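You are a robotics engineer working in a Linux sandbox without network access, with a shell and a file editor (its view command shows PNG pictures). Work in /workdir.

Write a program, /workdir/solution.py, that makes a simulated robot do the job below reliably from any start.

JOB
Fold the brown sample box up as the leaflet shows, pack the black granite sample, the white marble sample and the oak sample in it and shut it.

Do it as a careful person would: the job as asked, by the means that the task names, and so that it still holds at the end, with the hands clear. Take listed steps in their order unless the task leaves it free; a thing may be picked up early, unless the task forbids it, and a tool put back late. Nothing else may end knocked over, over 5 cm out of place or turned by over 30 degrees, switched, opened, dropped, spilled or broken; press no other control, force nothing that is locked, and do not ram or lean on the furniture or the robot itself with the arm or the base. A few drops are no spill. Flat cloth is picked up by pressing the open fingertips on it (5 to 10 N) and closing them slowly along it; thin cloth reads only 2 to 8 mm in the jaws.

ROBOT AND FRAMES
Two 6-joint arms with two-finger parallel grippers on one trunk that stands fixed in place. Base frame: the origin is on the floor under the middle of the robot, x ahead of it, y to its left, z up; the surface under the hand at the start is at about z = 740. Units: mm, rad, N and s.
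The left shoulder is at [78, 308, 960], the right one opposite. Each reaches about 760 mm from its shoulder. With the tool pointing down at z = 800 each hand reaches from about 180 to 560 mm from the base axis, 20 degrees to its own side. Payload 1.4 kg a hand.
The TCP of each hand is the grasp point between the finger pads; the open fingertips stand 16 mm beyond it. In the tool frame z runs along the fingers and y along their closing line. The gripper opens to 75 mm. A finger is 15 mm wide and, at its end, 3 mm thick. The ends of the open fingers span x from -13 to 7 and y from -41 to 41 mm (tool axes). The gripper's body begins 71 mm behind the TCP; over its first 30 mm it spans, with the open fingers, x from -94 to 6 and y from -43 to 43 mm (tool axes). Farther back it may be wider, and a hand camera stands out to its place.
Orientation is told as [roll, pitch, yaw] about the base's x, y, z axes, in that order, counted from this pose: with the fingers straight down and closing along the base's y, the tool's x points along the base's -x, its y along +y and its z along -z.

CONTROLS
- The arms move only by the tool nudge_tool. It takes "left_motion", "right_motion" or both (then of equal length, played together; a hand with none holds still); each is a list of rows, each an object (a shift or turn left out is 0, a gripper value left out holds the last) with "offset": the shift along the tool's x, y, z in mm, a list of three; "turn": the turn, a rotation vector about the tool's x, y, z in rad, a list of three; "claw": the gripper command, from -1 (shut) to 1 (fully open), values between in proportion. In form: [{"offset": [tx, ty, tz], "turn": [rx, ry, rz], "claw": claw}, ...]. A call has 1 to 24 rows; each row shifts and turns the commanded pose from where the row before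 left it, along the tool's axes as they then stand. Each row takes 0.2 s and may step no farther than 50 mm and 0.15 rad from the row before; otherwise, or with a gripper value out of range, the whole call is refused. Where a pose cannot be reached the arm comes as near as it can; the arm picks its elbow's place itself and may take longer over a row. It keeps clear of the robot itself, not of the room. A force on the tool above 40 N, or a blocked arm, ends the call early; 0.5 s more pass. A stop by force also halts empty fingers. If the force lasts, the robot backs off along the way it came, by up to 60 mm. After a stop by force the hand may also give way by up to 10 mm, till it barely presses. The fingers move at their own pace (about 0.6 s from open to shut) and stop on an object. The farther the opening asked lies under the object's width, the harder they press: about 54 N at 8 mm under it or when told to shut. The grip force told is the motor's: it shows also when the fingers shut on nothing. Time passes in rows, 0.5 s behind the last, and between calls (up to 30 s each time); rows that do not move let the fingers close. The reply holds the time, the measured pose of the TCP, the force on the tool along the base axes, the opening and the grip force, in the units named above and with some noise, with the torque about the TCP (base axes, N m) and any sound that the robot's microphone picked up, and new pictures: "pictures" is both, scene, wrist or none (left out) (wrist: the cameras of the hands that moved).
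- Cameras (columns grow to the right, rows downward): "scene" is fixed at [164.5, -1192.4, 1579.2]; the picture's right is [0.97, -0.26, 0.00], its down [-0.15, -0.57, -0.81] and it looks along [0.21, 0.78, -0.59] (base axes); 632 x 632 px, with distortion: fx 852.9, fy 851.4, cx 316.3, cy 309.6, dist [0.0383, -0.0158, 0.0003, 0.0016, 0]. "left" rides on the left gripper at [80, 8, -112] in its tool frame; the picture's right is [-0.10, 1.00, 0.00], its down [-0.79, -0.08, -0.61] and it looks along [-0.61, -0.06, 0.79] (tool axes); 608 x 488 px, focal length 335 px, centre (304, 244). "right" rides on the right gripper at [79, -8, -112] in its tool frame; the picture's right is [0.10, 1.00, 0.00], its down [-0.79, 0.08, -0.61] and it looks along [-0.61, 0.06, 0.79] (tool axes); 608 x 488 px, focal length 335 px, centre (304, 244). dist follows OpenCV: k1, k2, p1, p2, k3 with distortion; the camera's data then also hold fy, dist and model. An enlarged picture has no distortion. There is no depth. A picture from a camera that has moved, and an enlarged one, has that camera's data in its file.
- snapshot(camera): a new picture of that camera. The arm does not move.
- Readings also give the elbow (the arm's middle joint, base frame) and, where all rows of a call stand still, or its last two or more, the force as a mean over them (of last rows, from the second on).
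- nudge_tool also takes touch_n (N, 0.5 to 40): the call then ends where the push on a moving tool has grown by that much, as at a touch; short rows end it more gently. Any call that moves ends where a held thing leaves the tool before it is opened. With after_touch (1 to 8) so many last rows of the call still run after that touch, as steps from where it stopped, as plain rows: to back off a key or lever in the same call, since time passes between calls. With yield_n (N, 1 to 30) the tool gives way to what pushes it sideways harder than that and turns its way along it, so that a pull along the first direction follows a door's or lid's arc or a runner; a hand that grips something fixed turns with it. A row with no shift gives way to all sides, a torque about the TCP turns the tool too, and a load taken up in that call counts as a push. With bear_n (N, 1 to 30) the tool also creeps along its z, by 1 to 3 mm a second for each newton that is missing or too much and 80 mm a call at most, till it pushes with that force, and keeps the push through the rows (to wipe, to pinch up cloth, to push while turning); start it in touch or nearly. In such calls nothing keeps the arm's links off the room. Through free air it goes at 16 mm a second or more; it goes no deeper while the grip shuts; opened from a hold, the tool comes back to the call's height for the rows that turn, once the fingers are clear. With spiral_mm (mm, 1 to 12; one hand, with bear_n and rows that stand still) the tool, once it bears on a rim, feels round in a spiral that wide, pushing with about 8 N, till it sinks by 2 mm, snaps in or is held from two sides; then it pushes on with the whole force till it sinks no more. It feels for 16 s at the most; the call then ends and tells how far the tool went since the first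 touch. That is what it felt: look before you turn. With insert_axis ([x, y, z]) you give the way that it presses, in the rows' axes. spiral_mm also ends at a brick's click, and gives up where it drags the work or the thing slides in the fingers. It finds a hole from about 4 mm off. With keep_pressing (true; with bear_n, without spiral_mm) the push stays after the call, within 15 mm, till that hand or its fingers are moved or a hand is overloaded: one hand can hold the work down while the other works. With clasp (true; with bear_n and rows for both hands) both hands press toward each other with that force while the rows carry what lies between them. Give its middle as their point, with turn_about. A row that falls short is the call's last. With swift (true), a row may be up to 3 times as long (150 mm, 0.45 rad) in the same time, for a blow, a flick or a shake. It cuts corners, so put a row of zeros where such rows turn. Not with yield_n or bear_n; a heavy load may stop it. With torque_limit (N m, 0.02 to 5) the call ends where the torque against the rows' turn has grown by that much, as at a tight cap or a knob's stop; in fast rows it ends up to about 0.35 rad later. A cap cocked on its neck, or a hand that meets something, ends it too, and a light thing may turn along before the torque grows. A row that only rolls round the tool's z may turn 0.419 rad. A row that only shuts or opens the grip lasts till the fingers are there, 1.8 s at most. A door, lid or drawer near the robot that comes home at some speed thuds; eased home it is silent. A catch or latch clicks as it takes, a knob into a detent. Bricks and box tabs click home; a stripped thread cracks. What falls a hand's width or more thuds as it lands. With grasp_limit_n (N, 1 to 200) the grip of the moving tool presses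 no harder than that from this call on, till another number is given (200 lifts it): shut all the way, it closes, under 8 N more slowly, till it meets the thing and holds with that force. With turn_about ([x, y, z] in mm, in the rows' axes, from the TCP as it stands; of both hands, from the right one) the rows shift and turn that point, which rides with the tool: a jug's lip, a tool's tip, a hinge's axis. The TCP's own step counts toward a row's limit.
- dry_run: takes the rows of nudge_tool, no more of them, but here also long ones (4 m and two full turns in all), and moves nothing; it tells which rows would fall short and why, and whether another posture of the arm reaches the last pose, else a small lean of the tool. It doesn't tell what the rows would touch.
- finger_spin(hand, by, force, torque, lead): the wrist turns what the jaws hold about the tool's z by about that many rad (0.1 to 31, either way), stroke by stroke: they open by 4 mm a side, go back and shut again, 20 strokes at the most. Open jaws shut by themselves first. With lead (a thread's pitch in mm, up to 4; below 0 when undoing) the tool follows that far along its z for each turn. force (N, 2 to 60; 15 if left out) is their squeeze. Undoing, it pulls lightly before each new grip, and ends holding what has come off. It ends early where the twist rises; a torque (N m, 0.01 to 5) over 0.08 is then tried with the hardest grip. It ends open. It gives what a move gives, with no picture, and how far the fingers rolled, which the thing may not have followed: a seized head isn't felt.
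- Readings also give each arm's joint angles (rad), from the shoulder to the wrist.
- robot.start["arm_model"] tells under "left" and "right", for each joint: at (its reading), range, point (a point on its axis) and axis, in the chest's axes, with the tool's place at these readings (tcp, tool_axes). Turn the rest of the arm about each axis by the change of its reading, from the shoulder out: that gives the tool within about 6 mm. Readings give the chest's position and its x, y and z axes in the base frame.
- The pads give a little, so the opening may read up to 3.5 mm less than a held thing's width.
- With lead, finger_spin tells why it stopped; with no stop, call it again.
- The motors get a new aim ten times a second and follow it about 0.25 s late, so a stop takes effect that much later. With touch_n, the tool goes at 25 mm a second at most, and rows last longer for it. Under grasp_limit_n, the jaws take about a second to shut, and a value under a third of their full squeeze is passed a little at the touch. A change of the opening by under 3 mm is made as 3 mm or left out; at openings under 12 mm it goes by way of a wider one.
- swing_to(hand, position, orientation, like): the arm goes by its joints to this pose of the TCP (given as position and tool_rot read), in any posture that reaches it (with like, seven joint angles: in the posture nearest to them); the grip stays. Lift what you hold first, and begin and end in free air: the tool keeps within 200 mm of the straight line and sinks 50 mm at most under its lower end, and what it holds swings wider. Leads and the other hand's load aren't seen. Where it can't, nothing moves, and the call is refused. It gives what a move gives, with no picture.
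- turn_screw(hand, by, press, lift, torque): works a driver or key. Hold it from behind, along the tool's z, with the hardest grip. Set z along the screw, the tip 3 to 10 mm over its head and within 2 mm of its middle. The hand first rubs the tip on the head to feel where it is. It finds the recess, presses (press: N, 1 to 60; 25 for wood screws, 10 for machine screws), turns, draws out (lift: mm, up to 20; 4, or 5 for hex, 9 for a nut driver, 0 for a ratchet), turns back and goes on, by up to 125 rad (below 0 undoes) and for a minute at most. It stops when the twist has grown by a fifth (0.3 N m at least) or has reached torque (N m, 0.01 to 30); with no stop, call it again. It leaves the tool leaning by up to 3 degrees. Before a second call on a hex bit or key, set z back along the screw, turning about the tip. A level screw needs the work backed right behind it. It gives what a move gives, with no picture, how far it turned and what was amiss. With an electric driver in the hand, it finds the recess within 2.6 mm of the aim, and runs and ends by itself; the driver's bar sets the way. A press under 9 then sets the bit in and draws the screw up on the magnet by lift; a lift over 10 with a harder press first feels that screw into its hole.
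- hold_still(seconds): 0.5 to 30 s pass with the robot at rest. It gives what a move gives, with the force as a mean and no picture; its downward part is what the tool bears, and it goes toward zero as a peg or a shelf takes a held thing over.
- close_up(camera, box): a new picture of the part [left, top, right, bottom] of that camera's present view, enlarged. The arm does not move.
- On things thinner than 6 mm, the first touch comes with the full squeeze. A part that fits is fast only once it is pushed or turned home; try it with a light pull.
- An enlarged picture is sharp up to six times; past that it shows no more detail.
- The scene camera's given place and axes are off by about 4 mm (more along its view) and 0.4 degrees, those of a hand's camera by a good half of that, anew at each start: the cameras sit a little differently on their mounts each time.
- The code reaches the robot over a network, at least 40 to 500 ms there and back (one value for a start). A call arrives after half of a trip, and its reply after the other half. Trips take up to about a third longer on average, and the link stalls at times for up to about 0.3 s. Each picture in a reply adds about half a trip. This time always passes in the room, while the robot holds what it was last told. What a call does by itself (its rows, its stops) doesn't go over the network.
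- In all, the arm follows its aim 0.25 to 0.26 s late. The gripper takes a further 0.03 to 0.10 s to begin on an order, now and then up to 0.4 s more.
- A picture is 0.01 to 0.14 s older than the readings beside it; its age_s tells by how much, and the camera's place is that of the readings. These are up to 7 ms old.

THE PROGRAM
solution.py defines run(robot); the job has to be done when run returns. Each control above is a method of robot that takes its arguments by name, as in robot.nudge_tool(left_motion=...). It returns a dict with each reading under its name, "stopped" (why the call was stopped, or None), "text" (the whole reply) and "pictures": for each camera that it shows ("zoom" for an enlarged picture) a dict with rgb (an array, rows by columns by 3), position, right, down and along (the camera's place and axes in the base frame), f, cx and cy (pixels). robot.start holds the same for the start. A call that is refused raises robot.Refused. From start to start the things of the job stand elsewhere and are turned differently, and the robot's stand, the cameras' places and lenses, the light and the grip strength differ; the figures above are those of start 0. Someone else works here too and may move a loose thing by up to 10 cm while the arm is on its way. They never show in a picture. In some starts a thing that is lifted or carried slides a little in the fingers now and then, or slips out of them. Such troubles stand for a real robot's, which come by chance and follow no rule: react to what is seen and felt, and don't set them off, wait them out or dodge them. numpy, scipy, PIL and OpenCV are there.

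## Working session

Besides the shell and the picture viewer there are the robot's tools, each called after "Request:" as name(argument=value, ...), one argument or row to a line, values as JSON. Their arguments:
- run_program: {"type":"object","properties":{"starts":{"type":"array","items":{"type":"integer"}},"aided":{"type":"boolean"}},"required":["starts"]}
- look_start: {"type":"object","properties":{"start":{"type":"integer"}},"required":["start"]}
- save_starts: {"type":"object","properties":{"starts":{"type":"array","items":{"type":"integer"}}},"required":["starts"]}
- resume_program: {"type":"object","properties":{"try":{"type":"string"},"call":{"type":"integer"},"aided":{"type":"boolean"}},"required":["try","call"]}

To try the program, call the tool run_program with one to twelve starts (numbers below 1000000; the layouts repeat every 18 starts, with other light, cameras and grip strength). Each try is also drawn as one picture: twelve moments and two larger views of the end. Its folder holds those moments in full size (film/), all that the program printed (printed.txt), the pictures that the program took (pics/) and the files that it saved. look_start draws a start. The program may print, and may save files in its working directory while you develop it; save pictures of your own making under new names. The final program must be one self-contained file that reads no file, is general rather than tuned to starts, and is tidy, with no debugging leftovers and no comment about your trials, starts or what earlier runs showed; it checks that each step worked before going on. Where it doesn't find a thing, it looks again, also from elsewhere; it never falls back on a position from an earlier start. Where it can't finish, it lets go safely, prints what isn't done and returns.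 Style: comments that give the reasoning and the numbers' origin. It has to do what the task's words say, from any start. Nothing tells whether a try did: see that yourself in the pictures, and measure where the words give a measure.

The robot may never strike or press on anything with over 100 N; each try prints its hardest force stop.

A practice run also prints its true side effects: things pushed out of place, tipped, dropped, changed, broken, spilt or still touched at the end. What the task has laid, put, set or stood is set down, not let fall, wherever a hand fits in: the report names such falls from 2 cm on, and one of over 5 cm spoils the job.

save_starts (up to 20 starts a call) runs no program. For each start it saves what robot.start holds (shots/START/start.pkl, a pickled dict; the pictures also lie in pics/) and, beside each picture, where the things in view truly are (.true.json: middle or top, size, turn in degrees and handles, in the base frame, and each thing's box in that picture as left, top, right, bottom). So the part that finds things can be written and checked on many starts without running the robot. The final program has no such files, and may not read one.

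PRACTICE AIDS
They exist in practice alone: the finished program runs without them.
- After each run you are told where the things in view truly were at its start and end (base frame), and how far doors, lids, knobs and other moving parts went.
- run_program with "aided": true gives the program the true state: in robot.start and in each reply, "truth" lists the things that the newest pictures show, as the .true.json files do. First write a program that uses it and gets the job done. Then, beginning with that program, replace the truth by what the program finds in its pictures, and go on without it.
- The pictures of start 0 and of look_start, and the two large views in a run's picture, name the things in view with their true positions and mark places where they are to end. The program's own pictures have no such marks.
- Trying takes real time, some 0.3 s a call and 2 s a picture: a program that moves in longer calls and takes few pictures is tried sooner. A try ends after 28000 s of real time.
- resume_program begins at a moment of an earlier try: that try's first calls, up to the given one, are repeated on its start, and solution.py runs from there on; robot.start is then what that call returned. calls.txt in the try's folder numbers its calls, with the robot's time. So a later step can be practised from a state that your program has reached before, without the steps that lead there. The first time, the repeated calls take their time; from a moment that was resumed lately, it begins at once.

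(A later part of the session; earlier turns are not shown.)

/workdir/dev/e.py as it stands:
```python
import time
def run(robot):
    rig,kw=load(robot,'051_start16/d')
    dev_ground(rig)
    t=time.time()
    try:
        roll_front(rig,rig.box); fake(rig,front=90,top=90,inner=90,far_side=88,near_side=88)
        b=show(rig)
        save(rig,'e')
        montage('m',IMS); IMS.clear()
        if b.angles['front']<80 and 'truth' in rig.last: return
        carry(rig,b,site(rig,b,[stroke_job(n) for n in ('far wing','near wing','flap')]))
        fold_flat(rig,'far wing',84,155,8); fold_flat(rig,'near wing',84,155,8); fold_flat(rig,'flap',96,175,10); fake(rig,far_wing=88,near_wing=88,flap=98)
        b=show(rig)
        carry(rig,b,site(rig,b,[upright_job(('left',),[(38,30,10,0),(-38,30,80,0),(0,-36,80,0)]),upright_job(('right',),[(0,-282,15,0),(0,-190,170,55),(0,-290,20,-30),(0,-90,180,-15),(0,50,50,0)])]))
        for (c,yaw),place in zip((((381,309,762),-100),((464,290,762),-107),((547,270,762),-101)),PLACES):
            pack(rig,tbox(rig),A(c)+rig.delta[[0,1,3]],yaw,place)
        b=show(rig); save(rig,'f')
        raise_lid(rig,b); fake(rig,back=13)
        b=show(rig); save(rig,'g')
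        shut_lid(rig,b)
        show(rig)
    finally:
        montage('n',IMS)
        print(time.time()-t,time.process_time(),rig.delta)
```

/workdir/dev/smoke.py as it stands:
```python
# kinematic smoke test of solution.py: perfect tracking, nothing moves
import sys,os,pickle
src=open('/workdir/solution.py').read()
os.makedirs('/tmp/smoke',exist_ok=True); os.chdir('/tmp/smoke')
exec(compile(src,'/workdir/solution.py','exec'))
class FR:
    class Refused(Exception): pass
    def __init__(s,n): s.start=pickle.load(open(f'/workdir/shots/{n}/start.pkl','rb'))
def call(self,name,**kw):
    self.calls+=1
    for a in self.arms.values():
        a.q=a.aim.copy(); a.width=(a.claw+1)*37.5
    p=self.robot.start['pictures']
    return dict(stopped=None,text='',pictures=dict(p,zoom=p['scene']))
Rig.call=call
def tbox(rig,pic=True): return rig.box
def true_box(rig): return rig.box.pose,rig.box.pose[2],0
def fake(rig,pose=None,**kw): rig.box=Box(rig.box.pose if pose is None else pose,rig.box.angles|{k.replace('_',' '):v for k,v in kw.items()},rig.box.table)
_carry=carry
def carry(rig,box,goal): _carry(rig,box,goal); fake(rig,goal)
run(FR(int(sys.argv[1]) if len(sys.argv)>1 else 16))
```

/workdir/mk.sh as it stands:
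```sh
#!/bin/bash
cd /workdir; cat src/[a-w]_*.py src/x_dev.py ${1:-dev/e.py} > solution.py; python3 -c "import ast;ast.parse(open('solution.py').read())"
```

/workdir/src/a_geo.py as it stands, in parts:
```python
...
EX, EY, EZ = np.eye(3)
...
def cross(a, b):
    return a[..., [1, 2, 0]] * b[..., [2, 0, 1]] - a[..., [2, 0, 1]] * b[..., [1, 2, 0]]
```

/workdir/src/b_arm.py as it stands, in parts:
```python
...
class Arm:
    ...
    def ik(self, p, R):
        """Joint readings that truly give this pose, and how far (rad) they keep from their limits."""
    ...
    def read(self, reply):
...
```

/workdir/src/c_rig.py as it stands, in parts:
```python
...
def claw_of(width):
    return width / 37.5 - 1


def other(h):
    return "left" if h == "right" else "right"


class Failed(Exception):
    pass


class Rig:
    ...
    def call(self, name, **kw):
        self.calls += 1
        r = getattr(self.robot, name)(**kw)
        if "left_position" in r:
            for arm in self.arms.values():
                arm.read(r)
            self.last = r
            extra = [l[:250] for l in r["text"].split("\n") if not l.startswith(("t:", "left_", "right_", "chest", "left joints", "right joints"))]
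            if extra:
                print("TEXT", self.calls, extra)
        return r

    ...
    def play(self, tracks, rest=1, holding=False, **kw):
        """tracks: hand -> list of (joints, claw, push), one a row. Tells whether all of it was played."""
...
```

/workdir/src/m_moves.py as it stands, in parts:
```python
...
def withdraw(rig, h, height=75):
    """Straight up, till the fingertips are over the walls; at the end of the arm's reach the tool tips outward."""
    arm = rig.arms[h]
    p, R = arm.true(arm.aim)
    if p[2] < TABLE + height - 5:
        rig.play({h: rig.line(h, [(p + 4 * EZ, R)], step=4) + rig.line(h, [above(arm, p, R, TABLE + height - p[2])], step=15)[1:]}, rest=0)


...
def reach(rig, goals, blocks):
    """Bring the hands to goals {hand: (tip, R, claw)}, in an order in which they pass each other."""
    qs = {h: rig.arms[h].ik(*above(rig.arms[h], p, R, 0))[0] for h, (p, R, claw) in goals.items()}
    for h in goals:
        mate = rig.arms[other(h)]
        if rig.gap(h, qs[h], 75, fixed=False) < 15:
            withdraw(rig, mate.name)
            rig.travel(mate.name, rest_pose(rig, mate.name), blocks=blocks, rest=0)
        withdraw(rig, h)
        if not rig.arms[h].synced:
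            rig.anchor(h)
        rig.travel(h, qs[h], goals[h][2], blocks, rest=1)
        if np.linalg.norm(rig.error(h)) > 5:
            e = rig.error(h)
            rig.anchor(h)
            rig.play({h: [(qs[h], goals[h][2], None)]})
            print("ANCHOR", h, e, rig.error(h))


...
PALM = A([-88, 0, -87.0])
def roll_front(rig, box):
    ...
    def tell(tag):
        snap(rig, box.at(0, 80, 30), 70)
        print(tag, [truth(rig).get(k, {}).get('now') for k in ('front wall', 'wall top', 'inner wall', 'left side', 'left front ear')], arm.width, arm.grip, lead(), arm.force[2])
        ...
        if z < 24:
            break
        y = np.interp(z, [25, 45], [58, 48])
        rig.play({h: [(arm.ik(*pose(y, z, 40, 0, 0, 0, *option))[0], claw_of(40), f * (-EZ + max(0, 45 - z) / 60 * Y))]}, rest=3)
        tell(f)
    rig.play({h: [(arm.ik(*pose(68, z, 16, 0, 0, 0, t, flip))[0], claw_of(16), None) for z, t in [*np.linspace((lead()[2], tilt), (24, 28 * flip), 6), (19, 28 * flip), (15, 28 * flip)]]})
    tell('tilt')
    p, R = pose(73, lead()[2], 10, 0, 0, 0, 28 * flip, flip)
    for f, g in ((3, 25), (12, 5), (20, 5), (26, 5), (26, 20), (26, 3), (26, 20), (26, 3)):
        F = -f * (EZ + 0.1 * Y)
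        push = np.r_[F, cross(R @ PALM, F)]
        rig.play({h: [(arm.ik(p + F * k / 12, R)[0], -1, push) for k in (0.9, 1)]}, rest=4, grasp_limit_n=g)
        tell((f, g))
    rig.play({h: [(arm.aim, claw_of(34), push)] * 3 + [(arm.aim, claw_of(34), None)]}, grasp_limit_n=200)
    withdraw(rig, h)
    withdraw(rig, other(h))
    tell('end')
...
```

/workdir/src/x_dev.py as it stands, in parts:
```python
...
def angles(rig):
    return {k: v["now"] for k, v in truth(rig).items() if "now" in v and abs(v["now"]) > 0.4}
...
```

View /workdir/runs/057_start16/m.png

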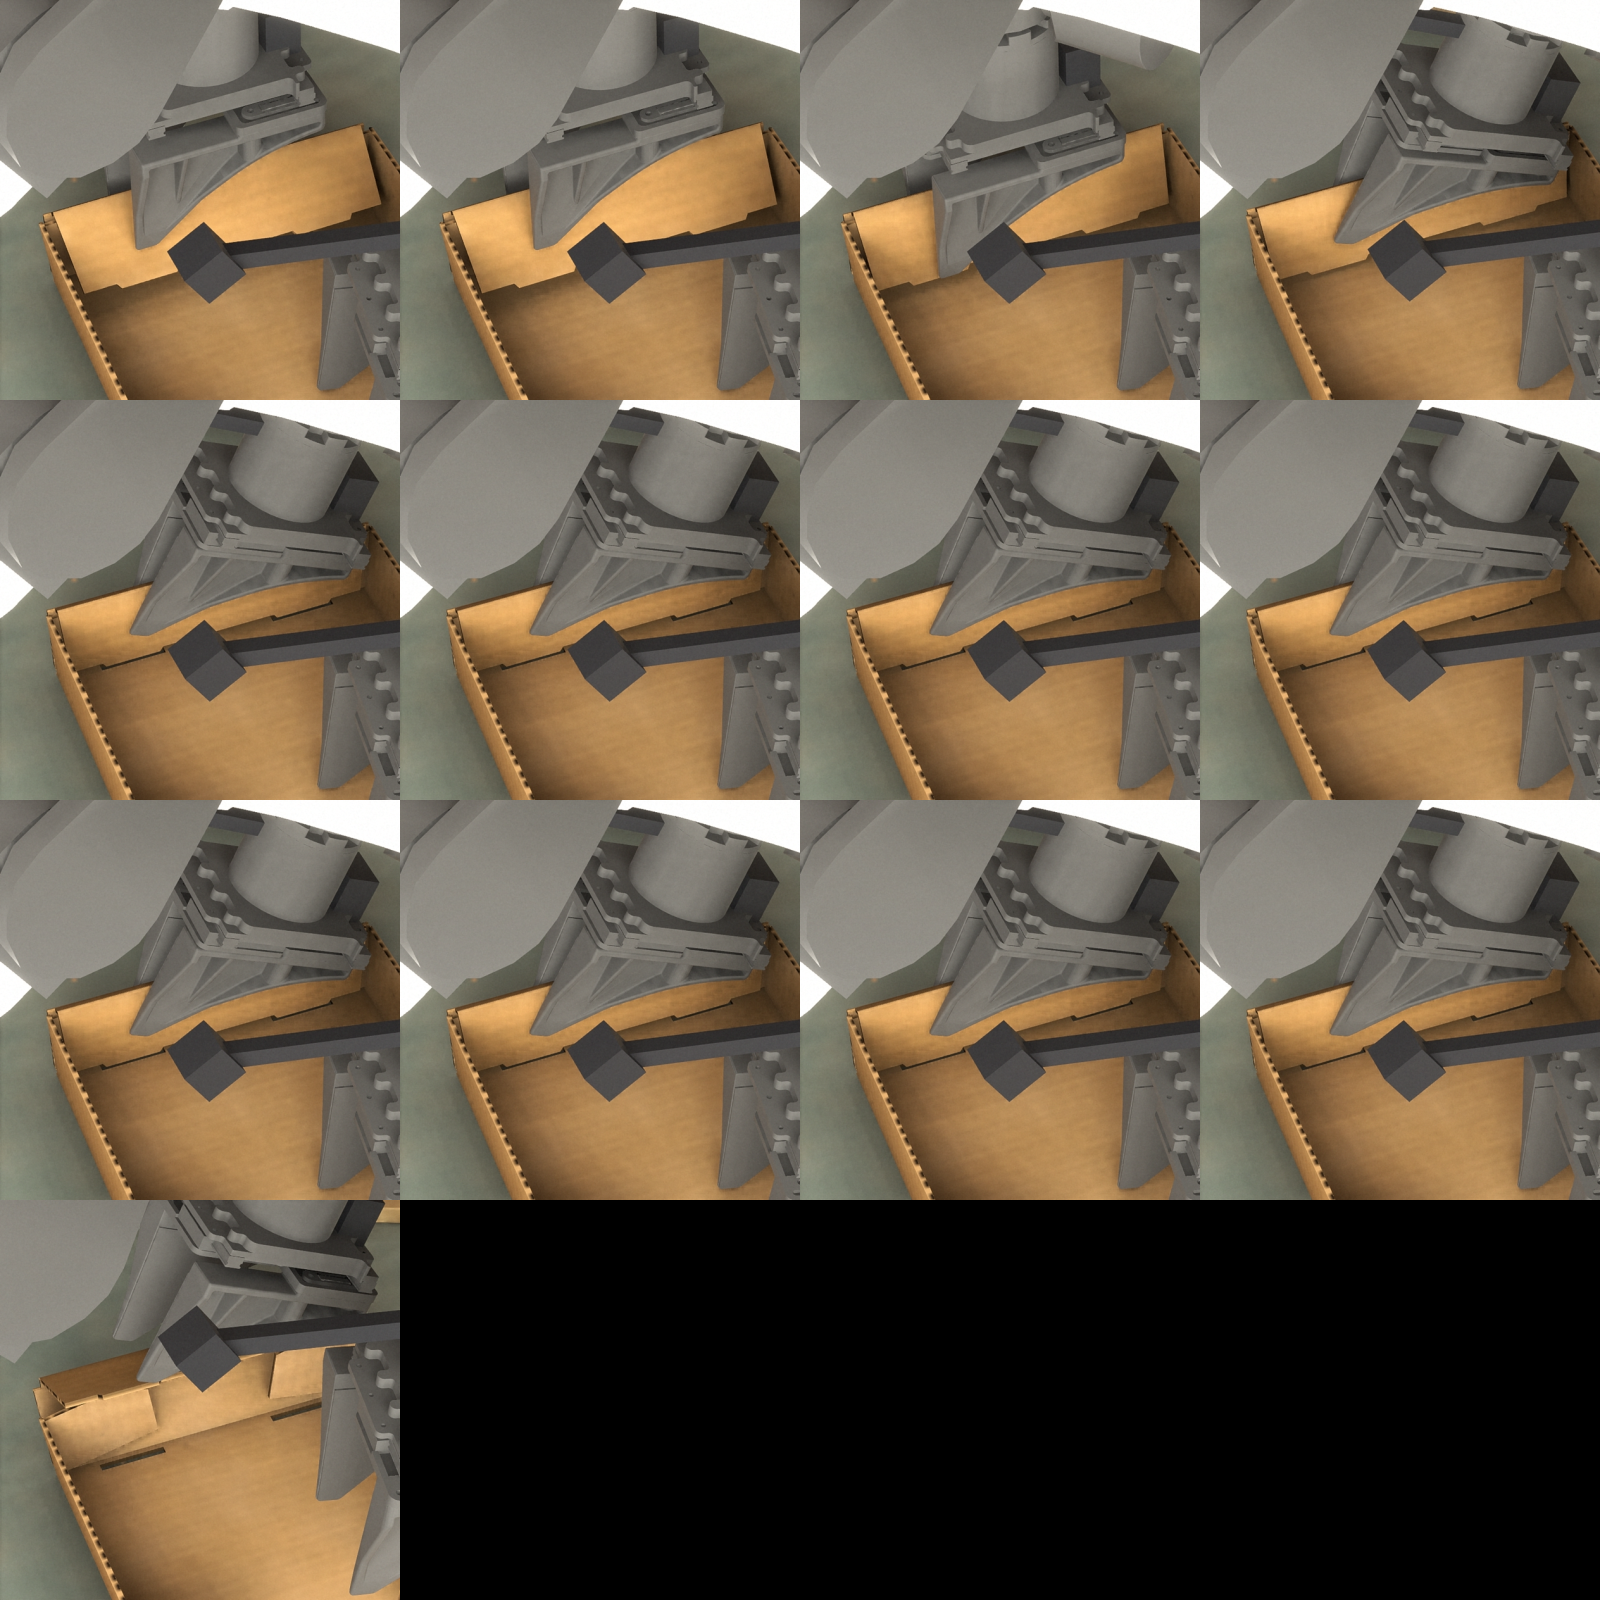

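View /workdir/start0/pics/000_scene.png

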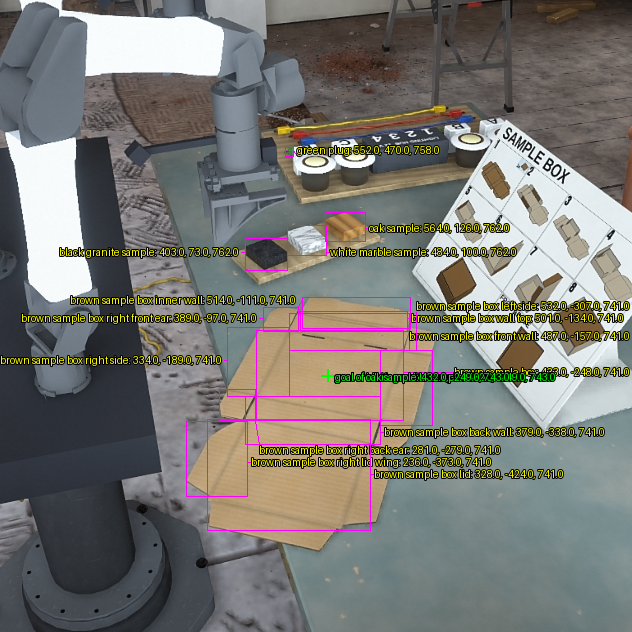

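```bash
cd /workdir; python3 - <<'E'
s=open('src/m_moves.py').read()
a=s.index("    for f, g in ((3, 25), (12, 5)")
b=s.index("    withdraw(rig, h)\n    withdraw(rig, other(h))\n    tell('end')")
s=s[:a]+'''    def press(f, w, g, rest, tag):
        F = -f * (EZ + 0.1 * Y)
        push = np.r_[F, cross(R @ PALM, F)] if f else None
        rig.play({h: [(arm.ik(p + F * k / 12 + (0 if f else 2 * k) * EZ, R)[0], claw_of(w), push) for k in (0.9, 1)]}, rest=rest, grasp_limit_n=g)
        tell((tag, f, w, g))
    for k in PRESS:
        press(*k)
        if 'click' in HEARD: break
    rig.play({h: [(arm.aim, claw_of(34), arm.push)] * 3 + [(arm.aim, claw_of(34), None)]}, grasp_limit_n=200)
'''+s[b:]
open('src/m_moves.py','w').write(s)
s=open('src/c_rig.py').read()
s=s.replace('''                print("TEXT", self.calls, extra)''','''                print("TEXT", self.calls, extra)
                if "click" in r["text"]: HEARD.append("click")''').replace("class Failed(Exception):","HEARD = []\n\n\nclass Failed(Exception):")
open('src/c_rig.py','w').write(s)
s=open('dev/e.py').read()
s=s.replace("def run(robot):","PRESS=[(0,0,4,10,'a'),(14,0,4,4,'b'),(24,0,4,4,'b'),(24,24,200,20,'c'),(0,24,200,2,'d'),(0,0,4,14,'d'),(14,0,4,4,'e'),(24,0,4,4,'e')]\ndef run(robot):")
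s=s.replace("        if b.angles['front']<80 and 'truth' in rig.last: return","        return")
open('dev/e.py','w').write(s)
E
./mk.sh; python3 dev/smoke.py | tail -3
```

```text
 [391.4 -16.7  13.7] {'front': 90, 'top': 90, 'inner': 90, 'flap': 31, 'far side': 88, 'far front ear': 88, 'far back ear': 85, 'near side': 88, 'near front ear': 84, 'near back ear': 86} tilt 0 call 246
CHECKPOINT e 246
0.44844484329223633 0.957935858 [ 2.4  3.3  0.8 -1. ]
```

Request:
resume_program(
  try="051_start16",
  call=217,
  aided=true,
)

```text
start 16: the program ran to its end; ended at 539 s after 41 calls; force stops 0; side effects: none; picture: runs/058_start16/film.png
truly, at the start (base frame, mm): brown sample box middle [401.0, -45.0, 741.0], turned -164.0 degrees; black granite sample middle [381.0, 309.0, 762.0], turned -100.0 degrees; brown sample box inside top [402.0, -46.0, 743.0], turned -164.0 degrees; white marble sample middle [464.0, 290.0, 762.0], turned -107.0 degrees; oak sample middle [547.0, 270.0, 762.0], turned -101.0 degrees; sample board middle [464.0, 290.0, 746.0], turned -103.0 degrees; brown sample box right front ear middle [261.0, 27.0, 741.0], turned to -0.0 degrees (shut 90.0, open 0.0); brown sample box right side middle [291.0, -76.0, 741.0], turned to 0.0 degrees (shut 90.0, open 0.0); brown sample box inner wall middle [358.0, 108.0, 741.0], turned to 0.0 degrees (shut 90.0, open 0.0); brown sample box front wall middle [373.0, 57.0, 741.0], turned to -0.0 degrees (shut 90.0, open 0.0); brown sample box wall top middle [365.0, 82.0, 741.0], turned to -0.0 degrees (shut 90.0, open 0.0); brown sample box left front ear middle [483.0, 90.0, 741.0], turned to -0.0 degrees (shut 90.0, open 0.0); brown sample box right back ear middle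 [319.0, -177.0, 741.0], turned to 0.0 degrees (shut 90.0, open 0.0); brown sample box back wall middle [430.0, -146.0, 741.0], turned to -0.0 degrees (shut 90.0, open 0.0); brown sample box left side middle [512.0, -13.0, 741.0], turned to 0.0 degrees (shut 90.0, open 0.0); brown sample box right lid wing middle [357.0, -274.0, 741.0], turned to 0.0 degrees (shut 90.0, open 0.0)
truly, at the end (base frame, mm): brown sample box middle [390.0, -17.0, 742.0], turned -168.0 degrees; black granite sample middle [381.0, 309.0, 762.0], turned -100.0 degrees; brown sample box inside top [390.0, -19.0, 743.0], turned -168.0 degrees; white marble sample middle [464.0, 290.0, 762.0], turned -107.0 degrees; oak sample middle [547.0, 270.0, 762.0], turned -101.0 degrees; brown sample box inner wall middle [372.0, 68.0, 791.0], turned to 67.0 degrees (shut 90.0, open 0.0); brown sample box right front ear middle [309.0, 49.0, 768.0], turned to 84.6 degrees (shut 90.0, open 0.0); brown sample box front wall middle [370.0, 77.0, 760.0], turned to 51.7 degrees (shut 90.0, open 0.0); brown sample box left back ear middle [473.0, -82.0, 768.0], turned to 85.1 degrees (shut 90.0, open 0.0); brown sample box back wall middle [411.0, -120.0, 742.0], turned to -0.0 degrees (shut 90.0, open 0.0); brown sample box right back ear middle [339.0, -109.0, 768.0], turned to 86.2 degrees (shut 90.0, open 0.0); brown sample box right side middle [297.0, -36.0, 765.0], turned to 83.2 degrees (shut 90.0, open 0.0); brown sample box left front ear middle [438.0, 75.0, 768.0], turned to 85.8 degrees (shut 90.0, open 0.0); brown sample box left side middle [482.0, 2.0, 765.0], turned to 82.8 degrees (shut 90.0, open 0.0); brown sample box lid middle [431.0, -218.0, 741.0], turned to 0.0 degrees (shut 90.0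, open 0.0); brown sample box left lid wing middle [535.0, -200.0, 742.0], turned to 0.1 degrees (shut 90.0, open 0.0)
truly, parts that move: brown sample box right front ear turns from 90 (shut) to 0 (open) degrees: -0 at the start, -0 to 92.6 on the way, 84.6 at the end; brown sample box right side turns from 90 (shut) to 0 (open) degrees: 0 at the start, 0 to 89 on the way, 83.2 at the end; brown sample box inner wall turns from 90 (shut) to 0 (open) degrees: 0 at the start, 0 to 118.9 on the way, 67 at the end; brown sample box front wall turns from 90 (shut) to 0 (open) degrees: -0 at the start, -0.1 to 90.5 on the way, 51.7 at the end; brown sample box wall top turns from 90 (shut) to 0 (open) degrees: -0 at the start, -0 to 87.1 on the way, 45.8 at the end; brown sample box left front ear turns from 90 (shut) to 0 (open) degrees: -0 at the start, -0 to 92.6 on the way, 85.8 at the end; brown sample box right back ear turns from 90 (shut) to 0 (open) degrees: 0 at the start, 0 to 86.2 on the way, 86.2 at the end; brown sample box back wall turns from 90 (shut) to 0 (open) degrees: -0 at the start, -0 to 0.5 on the way, -0 at the end
stance left 29 [15.3  3.8 19.5]
ANCHOR right [ 0.  -2.7 -4.3] [-0.2 -1.2 -1.3]
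ANCHOR left [-2.5  3.  -3.3] [1.5 1.1 0.9]
8 [88.9, 48.1, 83.0, 84.9, 91.1] 39.8 1.5 [-47.6  55.4  35.5] 3.7
11 [88.0, 48.1, 93.3, 85.3, 89.3] 39.8 1.2 [-48.   59.9  31.7] 8.8
14 [89.0, 50.6, 108.2, 86.4, 89.5] 40.0 2.1 [-48.   59.9  10.1] 8.4
TEXT 235 ['stopped in row 4 (left hand): the held thing left the tool; the commanded pose is now the measured one']
tilt [90.5, 50.0, 118.0, 87.6, 90.1] 15.0 3.4 [-48.   73.2  21.6] 7.5
('a', 0, 0, 4) [90.0, 49.6, 118.3, 87.5, 89.6] 15.0 3.2 [-47.6  73.7  23.3] -1.8
('b', 14, 0, 4) [90.0, 53.0, 115.0, 87.6, 89.7] 15.0 3.2 [-47.5  72.3  21.7] 19.7
('b', 24, 0, 4) [89.4, 75.0, 94.2, 88.5, 89.6] 15.2 5.1 [-49.6  72.6  19.1] 29.4
('c', 24, 24, 200) [89.7, 74.8, 94.2, 88.3, 90.6] 24.0 0.1 [-50.7  69.3  20.6] 28.0
('d', 0, 24, 200) [87.7, 62.3, 90.5, 87.7, 89.4] 24.2 0.8 [-48.3  66.3  27.2] -1.7
('d', 0, 0, 4) [88.9, 61.4, 99.4, 87.3, 89.7] 18.5 3.9 [-48.5  70.   27.3] -0.2
('e', 14, 0, 4) [88.5, 70.2, 92.4, 87.8, 89.5] 18.5 3.4 [-47.6  69.2  24. ] 18.7
('e', 24, 0, 4) [88.6, 87.1, 76.0, 89.0, 89.5] 18.5 2.4 [-49.7  69.5  20.8] 27.8
end [51.7, 45.8, 67.0, 82.8, 85.8] 34.5 0.0 [-47.2  62.6  74.4] -4.1
 [392.4 -13.7  12.4] {'front': 52, 'top': 46, 'inner': 67, 'flap': 31, 'far side': 83, 'far front ear': 86, 'far back ear': 85, 'near side': 83, 'near front ear': 85, 'near back ear': 86} tilt 0 call 258
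CHECKPOINT e 258
111.75846862792969 1.075709947 [ 2.4  3.3  0.8 -1. ]
```

```bash
cd /workdir; python3 - <<'E'
import re
s=open('dev/e.py').read()
s=re.sub(r"PRESS=.*\n","PRESS=[(0,9,200,4,'a'),(14,9,200,4,'b'),(25,9,200,6,'b'),(25,20,200,20,'c'),(0,20,200,2,'d'),(0,9,200,4,'d'),(14,9,200,4,'e'),(25,9,200,4,'e'),(25,6,200,4,'f'),(25,10,200,4,'f')]\n",s)
open('dev/e.py','w').write(s)
E
./mk.sh; python3 dev/smoke.py | tail -1
```

```text
0.47610998153686523 0.991373056 [ 2.4  3.3  0.8 -1. ]
```

Request:
resume_program(
  try="051_start16",
  call=217,
  aided=true,
)

```text
start 16: the program ran to its end; ended at 538 s after 43 calls; force stops 0; side effects: none; picture: runs/059_start16/film.png
truly, at the start (base frame, mm): brown sample box middle [401.0, -45.0, 741.0], turned -164.0 degrees; black granite sample middle [381.0, 309.0, 762.0], turned -100.0 degrees; brown sample box inside top [402.0, -46.0, 743.0], turned -164.0 degrees; white marble sample middle [464.0, 290.0, 762.0], turned -107.0 degrees; oak sample middle [547.0, 270.0, 762.0], turned -101.0 degrees; sample board middle [464.0, 290.0, 746.0], turned -103.0 degrees; brown sample box right front ear middle [261.0, 27.0, 741.0], turned to -0.0 degrees (shut 90.0, open 0.0); brown sample box right side middle [291.0, -76.0, 741.0], turned to 0.0 degrees (shut 90.0, open 0.0); brown sample box inner wall middle [358.0, 108.0, 741.0], turned to 0.0 degrees (shut 90.0, open 0.0); brown sample box front wall middle [373.0, 57.0, 741.0], turned to -0.0 degrees (shut 90.0, open 0.0); brown sample box wall top middle [365.0, 82.0, 741.0], turned to -0.0 degrees (shut 90.0, open 0.0); brown sample box left front ear middle [483.0, 90.0, 741.0], turned to -0.0 degrees (shut 90.0, open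 0.0); brown sample box right back ear middle [319.0, -177.0, 741.0], turned to 0.0 degrees (shut 90.0, open 0.0); brown sample box back wall middle [430.0, -146.0, 741.0], turned to -0.0 degrees (shut 90.0, open 0.0); brown sample box left side middle [512.0, -13.0, 741.0], turned to 0.0 degrees (shut 90.0, open 0.0); brown sample box right lid wing middle [357.0, -274.0, 741.0], turned to 0.0 degrees (shut 90.0, open 0.0)
truly, at the end (base frame, mm): brown sample box middle [389.0, -19.0, 742.0], turned -168.0 degrees; black granite sample middle [381.0, 309.0, 762.0], turned -100.0 degrees; brown sample box inside top [390.0, -21.0, 743.0], turned -168.0 degrees; white marble sample middle [464.0, 290.0, 762.0], turned -107.0 degrees; oak sample middle [547.0, 270.0, 762.0], turned -101.0 degrees; brown sample box wall top middle [373.0, 58.0, 789.0], turned to 87.8 degrees (shut 90.0, open 0.0); brown sample box inner wall middle [374.0, 54.0, 766.0], turned to 91.4 degrees (shut 90.0, open 0.0); brown sample box front wall middle [372.0, 61.0, 765.0], turned to 89.4 degrees (shut 90.0, open 0.0); brown sample box left back ear middle [470.0, -84.0, 765.0], turned to 85.1 degrees (shut 90.0, open 0.0); brown sample box back wall middle [411.0, -122.0, 742.0], turned to -0.0 degrees (shut 90.0, open 0.0); brown sample box right back ear middle [342.0, -111.0, 765.0], turned to 86.2 degrees (shut 90.0, open 0.0); brown sample box right side middle [299.0, -38.0, 765.0], turned to 89.2 degrees (shut 90.0, open 0.0); brown sample box left side middle [479.0, 0.0, 765.0], turned to 89.2 degrees (shut 90.0, open 0.0); brown sample box lid middle [432.0, -220.0, 741.0], turned to 0.0 degrees (shut 90.0, open 0.0); brown sample box left lid wing middle [536.0, -201.0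, 742.0], turned to 0.1 degrees (shut 90.0, open 0.0); brown sample box right lid wing middle [330.0, -245.0, 742.0], turned to 0.1 degrees (shut 90.0, open 0.0)
truly, parts that move: brown sample box right front ear turns from 90 (shut) to 0 (open) degrees: -0 at the start, -0 to 92.3 on the way, 89.6 at the end; brown sample box right side turns from 90 (shut) to 0 (open) degrees: 0 at the start, 0 to 89.2 on the way, 89.2 at the end; brown sample box inner wall turns from 90 (shut) to 0 (open) degrees: 0 at the start, 0 to 120.4 on the way, 91.4 at the end; brown sample box front wall turns from 90 (shut) to 0 (open) degrees: -0 at the start, -0.1 to 90.5 on the way, 89.4 at the end; brown sample box wall top turns from 90 (shut) to 0 (open) degrees: -0 at the start, -0 to 87.8 on the way, 87.8 at the end; brown sample box left front ear turns from 90 (shut) to 0 (open) degrees: -0 at the start, -0 to 92.3 on the way, 89.6 at the end; brown sample box right back ear turns from 90 (shut) to 0 (open) degrees: 0 at the start, 0 to 86.2 on the way, 86.2 at the end; brown sample box back wall turns from 90 (shut) to 0 (open) degrees: -0 at the start, -0 to 0.2 on the way, -0 at the end
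stance left 29 [15.3  3.8 19.5]
ANCHOR right [ 0.  -2.7 -4.3] [-0.2 -1.2 -1.3]
ANCHOR left [-2.3  3.7 -3.7] [2.7 1.5 1.1]
8 [89.1, 47.3, 83.3, 84.9, 91.4] 39.8 0.4 [-48.2  55.   35.9] 4.3
11 [87.7, 47.5, 88.9, 85.0, 89.3] 39.8 1.0 [-48.6  58.   33.6] 7.3
14 [88.7, 48.9, 104.9, 86.0, 89.4] 40.0 2.3 [-47.9  57.9  14.7] 9.6
TEXT 235 ['stopped in row 6 (left hand): the held thing left the tool; the commanded pose is now the measured one']
tilt [90.5, 50.7, 117.8, 87.6, 90.1] 14.5 3.4 [-49.5  72.   22.3] 7.8
TEXT 238 ['stopped in row 6 (left hand): the held thing left the tool; the commanded pose is now the measured one']
('a', 0, 9, 200) [90.5, 56.7, 120.1, 87.8, 90.0] 10.0 6.2 [-48.9  76.4  23.6] 2.7
('b', 14, 9, 200) [90.5, 57.6, 119.2, 87.9, 89.9] 10.2 6.6 [-48.4  75.2  22.3] 17.4
('b', 25, 9, 200) [89.8, 69.6, 108.5, 88.3, 89.6] 10.2 6.3 [-50.7  76.3  18.4] 28.9
('c', 25, 20, 200) [90.1, 69.3, 108.8, 88.3, 89.8] 20.0 0.2 [-52.9  71.   21.6] 27.6
('d', 0, 20, 200) [88.3, 56.7, 99.9, 87.5, 89.4] 20.5 0.8 [-50.6  67.   29.5] 0.8
TEXT 249 ['stopped in row 4 (left hand): the held thing left the tool; the commanded pose is now the measured one']
('d', 0, 9, 200) [90.4, 59.8, 117.9, 87.9, 89.9] 9.8 5.0 [-51.4  76.   30. ] 4.5
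('e', 14, 9, 200) [90.3, 70.6, 108.6, 88.4, 89.8] 9.8 4.9 [-51.   74.2  25.4] 17.5
TEXT 254 ['heard: click, click']
('e', 25, 9, 200) [90.4, 81.1, 99.3, 88.9, 89.9] 9.5 4.4 [-53.   75.7  21.5] 28.8
end [89.4, 87.8, 91.4, 89.2, 89.6] 33.5 0.1 [-47.9  61.7  74.6] -3.1
 [391.4 -15.7  12.8] {'front': 89, 'top': 88, 'inner': 91, 'flap': 31, 'far side': 89, 'far front ear': 90, 'far back ear': 85, 'near side': 89, 'near front ear': 90, 'near back ear': 86} tilt 0 call 260
CHECKPOINT e 260
117.40092468261719 1.059210215 [ 2.4  3.3  0.8 -1. ]
```

```bash
cd /workdir
python3 - <<'E'
import re
s=open('dev/e.py').read()
s=re.sub(r"PRESS=.*\n","PRESS=[k for w in (8.7,9,8.3) for k in [(0,w,200,4,'a'),(14,w,200,0,'b'),(25,w,200,6,'b'),(25,20,200,20,'c'),(0,20,200,0,'d')]]\n",s)
s=s.replace("        return\n","        if b.angles['front']<80 and 'truth' in rig.last: return\n")
open('dev/e.py','w').write(s)
E
./mk.sh; python3 dev/smoke.py | tail -1
```

```text
3.864536762237549 4.3657141 [ 2.4  3.3  0.8 -1. ]
```

Request:
resume_program(
  try="051_start16",
  call=217,
  aided=true,
)

```text
start 16: the program ran to its end; ended at 811 s after 177 calls; force stops 0; side effects: none; picture: runs/060_start16/film.png
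truly, at the start (base frame, mm): brown sample box middle [401.0, -45.0, 741.0], turned -164.0 degrees; black granite sample middle [381.0, 309.0, 762.0], turned -100.0 degrees; brown sample box inside top [402.0, -46.0, 743.0], turned -164.0 degrees; white marble sample middle [464.0, 290.0, 762.0], turned -107.0 degrees; oak sample middle [547.0, 270.0, 762.0], turned -101.0 degrees; sample board middle [464.0, 290.0, 746.0], turned -103.0 degrees; brown sample box right front ear middle [261.0, 27.0, 741.0], turned to -0.0 degrees (shut 90.0, open 0.0); brown sample box right side middle [291.0, -76.0, 741.0], turned to 0.0 degrees (shut 90.0, open 0.0); brown sample box inner wall middle [358.0, 108.0, 741.0], turned to 0.0 degrees (shut 90.0, open 0.0); brown sample box front wall middle [373.0, 57.0, 741.0], turned to -0.0 degrees (shut 90.0, open 0.0); brown sample box wall top middle [365.0, 82.0, 741.0], turned to -0.0 degrees (shut 90.0, open 0.0); brown sample box left front ear middle [483.0, 90.0, 741.0], turned to -0.0 degrees (shut 90.0, open 0.0); brown sample box right back ear middle [319.0, -177.0, 741.0], turned to 0.0 degrees (shut 90.0, open 0.0); brown sample box back wall middle [430.0, -146.0, 741.0], turned to -0.0 degrees (shut 90.0, open 0.0); brown sample box left side middle [512.0, -13.0, 741.0], turned to 0.0 degrees (shut 90.0, open 0.0); brown sample box right lid wing middle [357.0, -274.0, 741.0], turned to 0.0 degrees (shut 90.0, open 0.0)
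truly, at the end (base frame, mm): brown sample box middle [328.0, -73.0, 741.0], turned -161.0 degrees; black granite sample middle [352.0, -40.0, 753.0], turned 19.0 degrees; brown sample box inside top [329.0, -74.0, 743.0], turned -161.0 degrees; white marble sample middle [279.0, -63.0, 753.0], turned 19.0 degrees; oak sample middle [337.0, -113.0, 753.0], turned -161.0 degrees; brown sample box lid flap middle [349.0, -133.0, 921.0], turned to 96.7 degrees (shut 90.0, open 0.0); brown sample box wall top middle [302.0, 1.0, 789.0], turned to 87.6 degrees (shut 90.0, open 0.0); brown sample box lid middle [360.0, -164.0, 852.0], turned to 51.8 degrees (shut 90.0, open 0.0); brown sample box inner wall middle [303.0, -2.0, 766.0], turned to 91.6 degrees (shut 90.0, open 0.0); brown sample box front wall middle [301.0, 5.0, 765.0], turned to 89.4 degrees (shut 90.0, open 0.0); brown sample box right lid wing middle [270.0, -177.0, 852.0], turned to 84.1 degrees (shut 90.0, open 0.0); brown sample box left lid wing middle [434.0, -119.0, 852.0], turned to 96.5 degrees (shut 90.0, open 0.0); brown sample box right side middle [242.0, -103.0, 765.0], turned to 89.4 degrees (shut 90.0, open 0.0); brown sample box left side middle [415.0, -42.0, 765.0], turned to 89.4 degrees (shut 90.0, open 0.0); brown sample box right back ear middle [293.0, -170.0, 765.0], turned to 86.4 degrees (shut 90.0, open 0.0); brown sample box left back ear middle [416.0, -126.0, 765.0], turned to 86.4 degrees (shut 90.0, open 0.0)
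truly, parts that move: brown sample box right front ear turns from 90 (shut) to 0 (open) degrees: -0 at the start, -0 to 92.4 on the way, 89.6 at the end; brown sample box right side turns from 90 (shut) to 0 (open) degrees: 0 at the start, 0 to 89.4 on the way, 89.4 at the end; brown sample box inner wall turns from 90 (shut) to 0 (open) degrees: 0 at the start, 0 to 122.3 on the way, 91.6 at the end; brown sample box front wall turns from 90 (shut) to 0 (open) degrees: -0 at the start, -0.1 to 90.6 on the way, 89.4 at the end; brown sample box wall top turns from 90 (shut) to 0 (open) degrees: -0 at the start, -0 to 87.7 on the way, 87.6 at the end; brown sample box left front ear turns from 90 (shut) to 0 (open) degrees: -0 at the start, -0 to 92.4 on the way, 89.6 at the end; brown sample box right back ear turns from 90 (shut) to 0 (open) degrees: 0 at the start, 0 to 90 on the way, 86.4 at the end; brown sample box back wall turns from 90 (shut) to 0 (open) degrees: -0 at the start, -0.7 to 90.5 on the way, 90.5 at the end
]|w46 g15 u-5 l-2 a[]|w16 g0 u-4 l38 a[14]| 14.3 [-2.  -1.  -0.9]
near wing r 14 (0, -5, -1, -39) w74 g0 u-24 l-1 a[14]|w56 g10 u-18 l-0 a[16]|w42 g5 u-17 l40 a[74]| 35.8 [ 0.   1.  -0.2]
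near wing r 17 (0, -5, -1, -39) w74 g0 u-27 l-1 a[36]|w40 g4 u-23 l-2 a[67]|w10 g15 u-24 l37 a[152]|w8 g17 u-21 l38 a[145]| 84.0 [-3.  -1.  -0.3]
flap r 6 (-15, 5, -1, -44) w75 g0 u-36 l-2 a[31]|w43 g2 u-28 l-3 a[92, 72]|w8 g30 u-31 l40 a[92, 163]|w8 g29 u-30 l40 a[92, 163]| 96.8 [-1.  -5.   0.2]
 [403.4 -15.7  -1.8] {'front': 89, 'top': 88, 'inner': 92, 'flap': 97, 'far side': 89, 'far front ear': 90, 'far back ear': 85, 'far wing': 97, 'near side': 89, 'near front ear': 90, 'near back ear': 86, 'near wing': 84} tilt 0 call 327
site [403.4 -15.7  -1.8] [323.4 -75.7  20.7] 12 [0, 0]
carry left 0 ('near side', 30, 0, 1) 2.8 [ 4.   2.  -0.3]
pack left 0 (0, 0, 1, 0) 49.8
pack left 0 (0, 0, 1, 0) 49.5
pack left 0 (0, 0, 1, 1) 49.0
 [327.4 -73.7  20.4] {'front': 89, 'top': 88, 'inner': 92, 'flap': 97, 'far side': 89, 'far front ear': 90, 'far back ear': 85, 'far wing': 97, 'near side': 89, 'near front ear': 90, 'near back ear': 86, 'near wing': 84} tilt 0 call 364
CHECKPOINT f 364
raise right 3 (-30, -10, 1) {'top': 88, 'back': 40, 'lid': 12, 'flap': 97, 'far side': 89, 'far back ear': 85, 'far wing': 97, 'near side': 89, 'near back ear': 86, 'near wing': 84}
 [330.4 -71.7  19.3] {'front': 89, 'top': 88, 'inner': 92, 'back': 13, 'flap': 96, 'far side': 89, 'far front ear': 90, 'far back ear': 85, 'far wing': 97, 'near side': 89, 'near front ear': 90, 'near back ear': 86, 'near wing': 84} tilt 0 call 375
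CHECKPOINT g 375
shut right 3 (38, 10, -1)
{'back': 90, 'lid': 44, 'flap': 96, 'far wing': 97, 'near wing': 85} [-1.5 -5.2 -1.8]
{'lid': 56, 'flap': 96, 'far wing': 97, 'near wing': 87} [-1.5 -4.9 -1.8]
{'lid': 66, 'flap': 96, 'far wing': 97, 'near wing': 87} [-1.4 -5.3  0.3]
{'lid': 78, 'flap': 97, 'far wing': 97, 'near wing': 87} [-1.4 -5.2  0.2]
{'lid': 90, 'flap': 97, 'far wing': 96, 'near wing': 88} [-1.2 -5.1 -0.7]
4 {'lid': 92, 'flap': 97, 'far wing': 96, 'near wing': 88} [-1.  -4.9 -5.1]
9 {'lid': 92, 'flap': 97, 'far wing': 96, 'near wing': 88} [-1.2 -5.  -5.5]
 [330.4 -69.7  19.8] {'front': 89, 'top': 88, 'inner': 92, 'back': 13, 'lid': 52, 'flap': 97, 'far side': 89, 'far front ear': 90, 'far back ear': 85, 'far wing': 96, 'near side': 89, 'near front ear': 90, 'near back ear': 86, 'near wing': 84} tilt 0 call 394
600.3467183113098 4.895701216 [ 2.4  3.3  0.8 -1. ]
```

```bash
cd /workdir; head -c 3500 runs/060_start16/printed.txt; echo; grep -A14 "^shut" runs/060_start16/printed.txt
```

```text
stance left 29 [15.3  3.8 19.5]
ANCHOR left [-3.   3.1 -3.4] [0.2 0.8 0.5]
8 [88.6, 48.0, 83.2, 84.9, 90.7] 39.8 0.8 [-47.9  55.7  35.6] 4.1
11 [87.9, 47.7, 91.6, 85.2, 89.3] 39.8 0.7 [-48.1  59.1  32.4] 8.0
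14 [88.9, 49.3, 107.3, 86.2, 89.5] 40.0 2.4 [-48.3  59.   11.6] 9.8
TEXT 233 ['stopped in row 5 (left hand): the held thing left the tool; the commanded pose is now the measured one']
tilt [90.5, 50.2, 117.1, 87.6, 90.2] 15.5 3.2 [-47.1  72.9  21.3] 7.5
TEXT 236 ['stopped in row 4 (left hand): the held thing left the tool; the commanded pose is now the measured one']
('a', 0, 8.7, 200) [90.6, 57.2, 122.0, 87.9, 90.0] 8.2 49.6 [-47.1  79.5  22.4] 3.3
('b', 14, 8.7, 200) [90.6, 57.5, 121.7, 87.9, 90.0] 8.2 50.0 [-46.   78.1  21. ] 17.1
('b', 25, 8.7, 200) [90.6, 58.2, 121.1, 87.9, 90.0] 8.2 49.9 [-48.2  79.9  16.9] 28.8
('c', 25, 20, 200) [90.5, 68.8, 107.2, 88.3, 90.2] 20.0 0.0 [-51.2  71.5  20.6] 28.7
('d', 0, 20, 200) [88.3, 54.5, 101.7, 87.7, 89.4] 20.5 1.2 [-49.4  68.4  30. ] -0.2
('a', 0, 9, 200) [90.5, 59.0, 119.2, 87.9, 90.0] 9.5 6.8 [-50.2  76.7  30.6] 0.3
('b', 14, 9, 200) [90.4, 62.8, 116.8, 88.0, 89.9] 9.5 6.5 [-50.6  75.3  26.6] 16.9
TEXT 251 ['heard: click, click']
('b', 25, 9, 200) [90.5, 81.1, 99.4, 88.9, 90.0] 9.8 7.2 [-51.7  75.9  23. ] 28.2
end [89.4, 87.6, 91.5, 89.2, 89.6] 33.8 0.2 [-46.2  60.7  75. ] -4.5
 [392.4 -13.7  12.2] {'front': 89, 'top': 88, 'inner': 92, 'flap': 31, 'far side': 89, 'far front ear': 90, 'far back ear': 85, 'near side': 89, 'near front ear': 90, 'near back ear': 86} tilt 0 call 257
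CHECKPOINT e 257
site [392.4 -13.7  12.2] [392.4 -13.7  -2.8] 9 [0, 0, 0]
carry left 0 ('near side', -30, 0, 1) 2.5 [2.  0.  0.8]
ANCHOR right [-4.9 -0.7 -1.5] [ 0.4 -0.2 -1.7]
far wing r 0 (0, 0, 1, -44) w62 g0 u-15 l-4 a[92]|w37 g12 u1 l-2 a[92, 2]|w35 g11 u-3 l46 a[92, 49]| 9.9 [4.  0.  0.9]
far wing r 0 (0, 0, 1, -44) w75 g0 u-31 l-2 a[92, 16]|w64 g5 u-26 l-1 a[92, 18]|w40 g4 u-33 l43 a[92, 91]| 45.1 [ 1.   1.  -0.5]
far wing r 0 (0, 0, 1, -44) w75 g0 u-35 l-2 a[92, 45]|w35 g7 u-30 l-3 a[92, 83]|w9 g6 u-41 l40 a[92, 162]|w9 g6 u-41 l40 a[92, 162]| 96.6 [11.   3.   1.2]
near wing r 10 (0, 0, -1, -39) w62 g0 u-7 l-3 a[]|w46 g15 u-5 l-2 a[]|w16 g0 u-4 l38 a[14]| 14.3 [-2.  -1.  -0.9]
near wing r 14 (0, -5, -1, -39) w74 g0 u-24 l-1 a[14]|w56 g10 u-18 l-0 a[16]|w42 g5 u-17 l40 a[74]| 35.8 [ 0.   1.  -0.2]
near wing r 17 (0, -5, -1, -39) w74 g0 u-27 l-1 a[36]|w40 g4 u-23 l-2 a[67]|w10 g15 u-24 l37 a[152]|w8 g17 u-21 l38 a[145]| 84.0 [-3.  -1.  -0.3]
flap r 6 (-15, 5, -1, -44) w75 g0 u-36 l-2 a[31]|w43 g2 u-28 l-3 a[92, 72]|w8 g30 u-31 l40 a[92, 163]|w8 g29 u-30 l40 a[92, 163]| 96.8 [-1.  -5.   0.2]
 [403.4 -15.7  -1.8] {'front': 89, 'top': 88, 'inner': 92, 'flap': 97, 'far side': 89, 'far front ear': 90, 'far back ear': 85, 'far wing': 97, 'near side': 89, 'near front ear': 90, 'near back ear': 86, 'near wing': 84} tilt 0 call 327
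site [403.4 -15.7  -1.8] [323.4 -75.7  20.7] 12 [0, 0]
carry left 0 ('near side', 30, 0, 1) 2.8 [ 4.   2.  -0.3]
pack left 0 (0, 0, 1, 0) 49.8
pack left 0 (0, 0, 1, 0) 49.5
pack left 0 (0, 0, 1, 1) 49.0
 [327.4 -73.7  20.4] {'front': 89, 'top': 88, 'inner': 92, 'flap': 97, 'far side': 89, 'far front ear': 90, 'far back ear': 85, 'far wing': 97, 'near side': 89, 'near front ear': 90, 'near back ear': 86, 'near wing': 84} tilt 0 call 364
CHECKPOINT f 364
raise right 3 (-30, -10, 1) {'top': 88, 'back': 40, 'lid': 12, 'flap': 97, 'far side': 89, 'far back ear': 85, 'far wing': 97, 'near side
shut right 3 (38, 10, -1)
{'back': 90, 'lid': 44, 'flap': 96, 'far wing': 97, 'near wing': 85} [-1.5 -5.2 -1.8]
{'lid': 56, 'flap': 96, 'far wing': 97, 'near wing': 87} [-1.5 -4.9 -1.8]
{'lid': 66, 'flap': 96, 'far wing': 97, 'near wing': 87} [-1.4 -5.3  0.3]
{'lid': 78, 'flap': 97, 'far wing': 97, 'near wing': 87} [-1.4 -5.2  0.2]
{'lid': 90, 'flap': 97, 'far wing': 96, 'near wing': 88} [-1.2 -5.1 -0.7]
4 {'lid': 92, 'flap': 97, 'far wing': 96, 'near wing': 88} [-1.  -4.9 -5.1]
9 {'lid': 92, 'flap': 97, 'far wing': 96, 'near wing': 88} [-1.2 -5.  -5.5]
 [330.4 -69.7  19.8] {'front': 89, 'top': 88, 'inner': 92, 'back': 13, 'lid': 52, 'flap': 97, 'far side': 89, 'far front ear': 90, 'far back ear': 85, 'far wing': 96, 'near side': 89, 'near front ear': 90, 'near back ear': 86, 'near wing': 84} tilt 0 call 394
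600.3467183113098 4.895701216 [ 2.4  3.3  0.8 -1. ]
```

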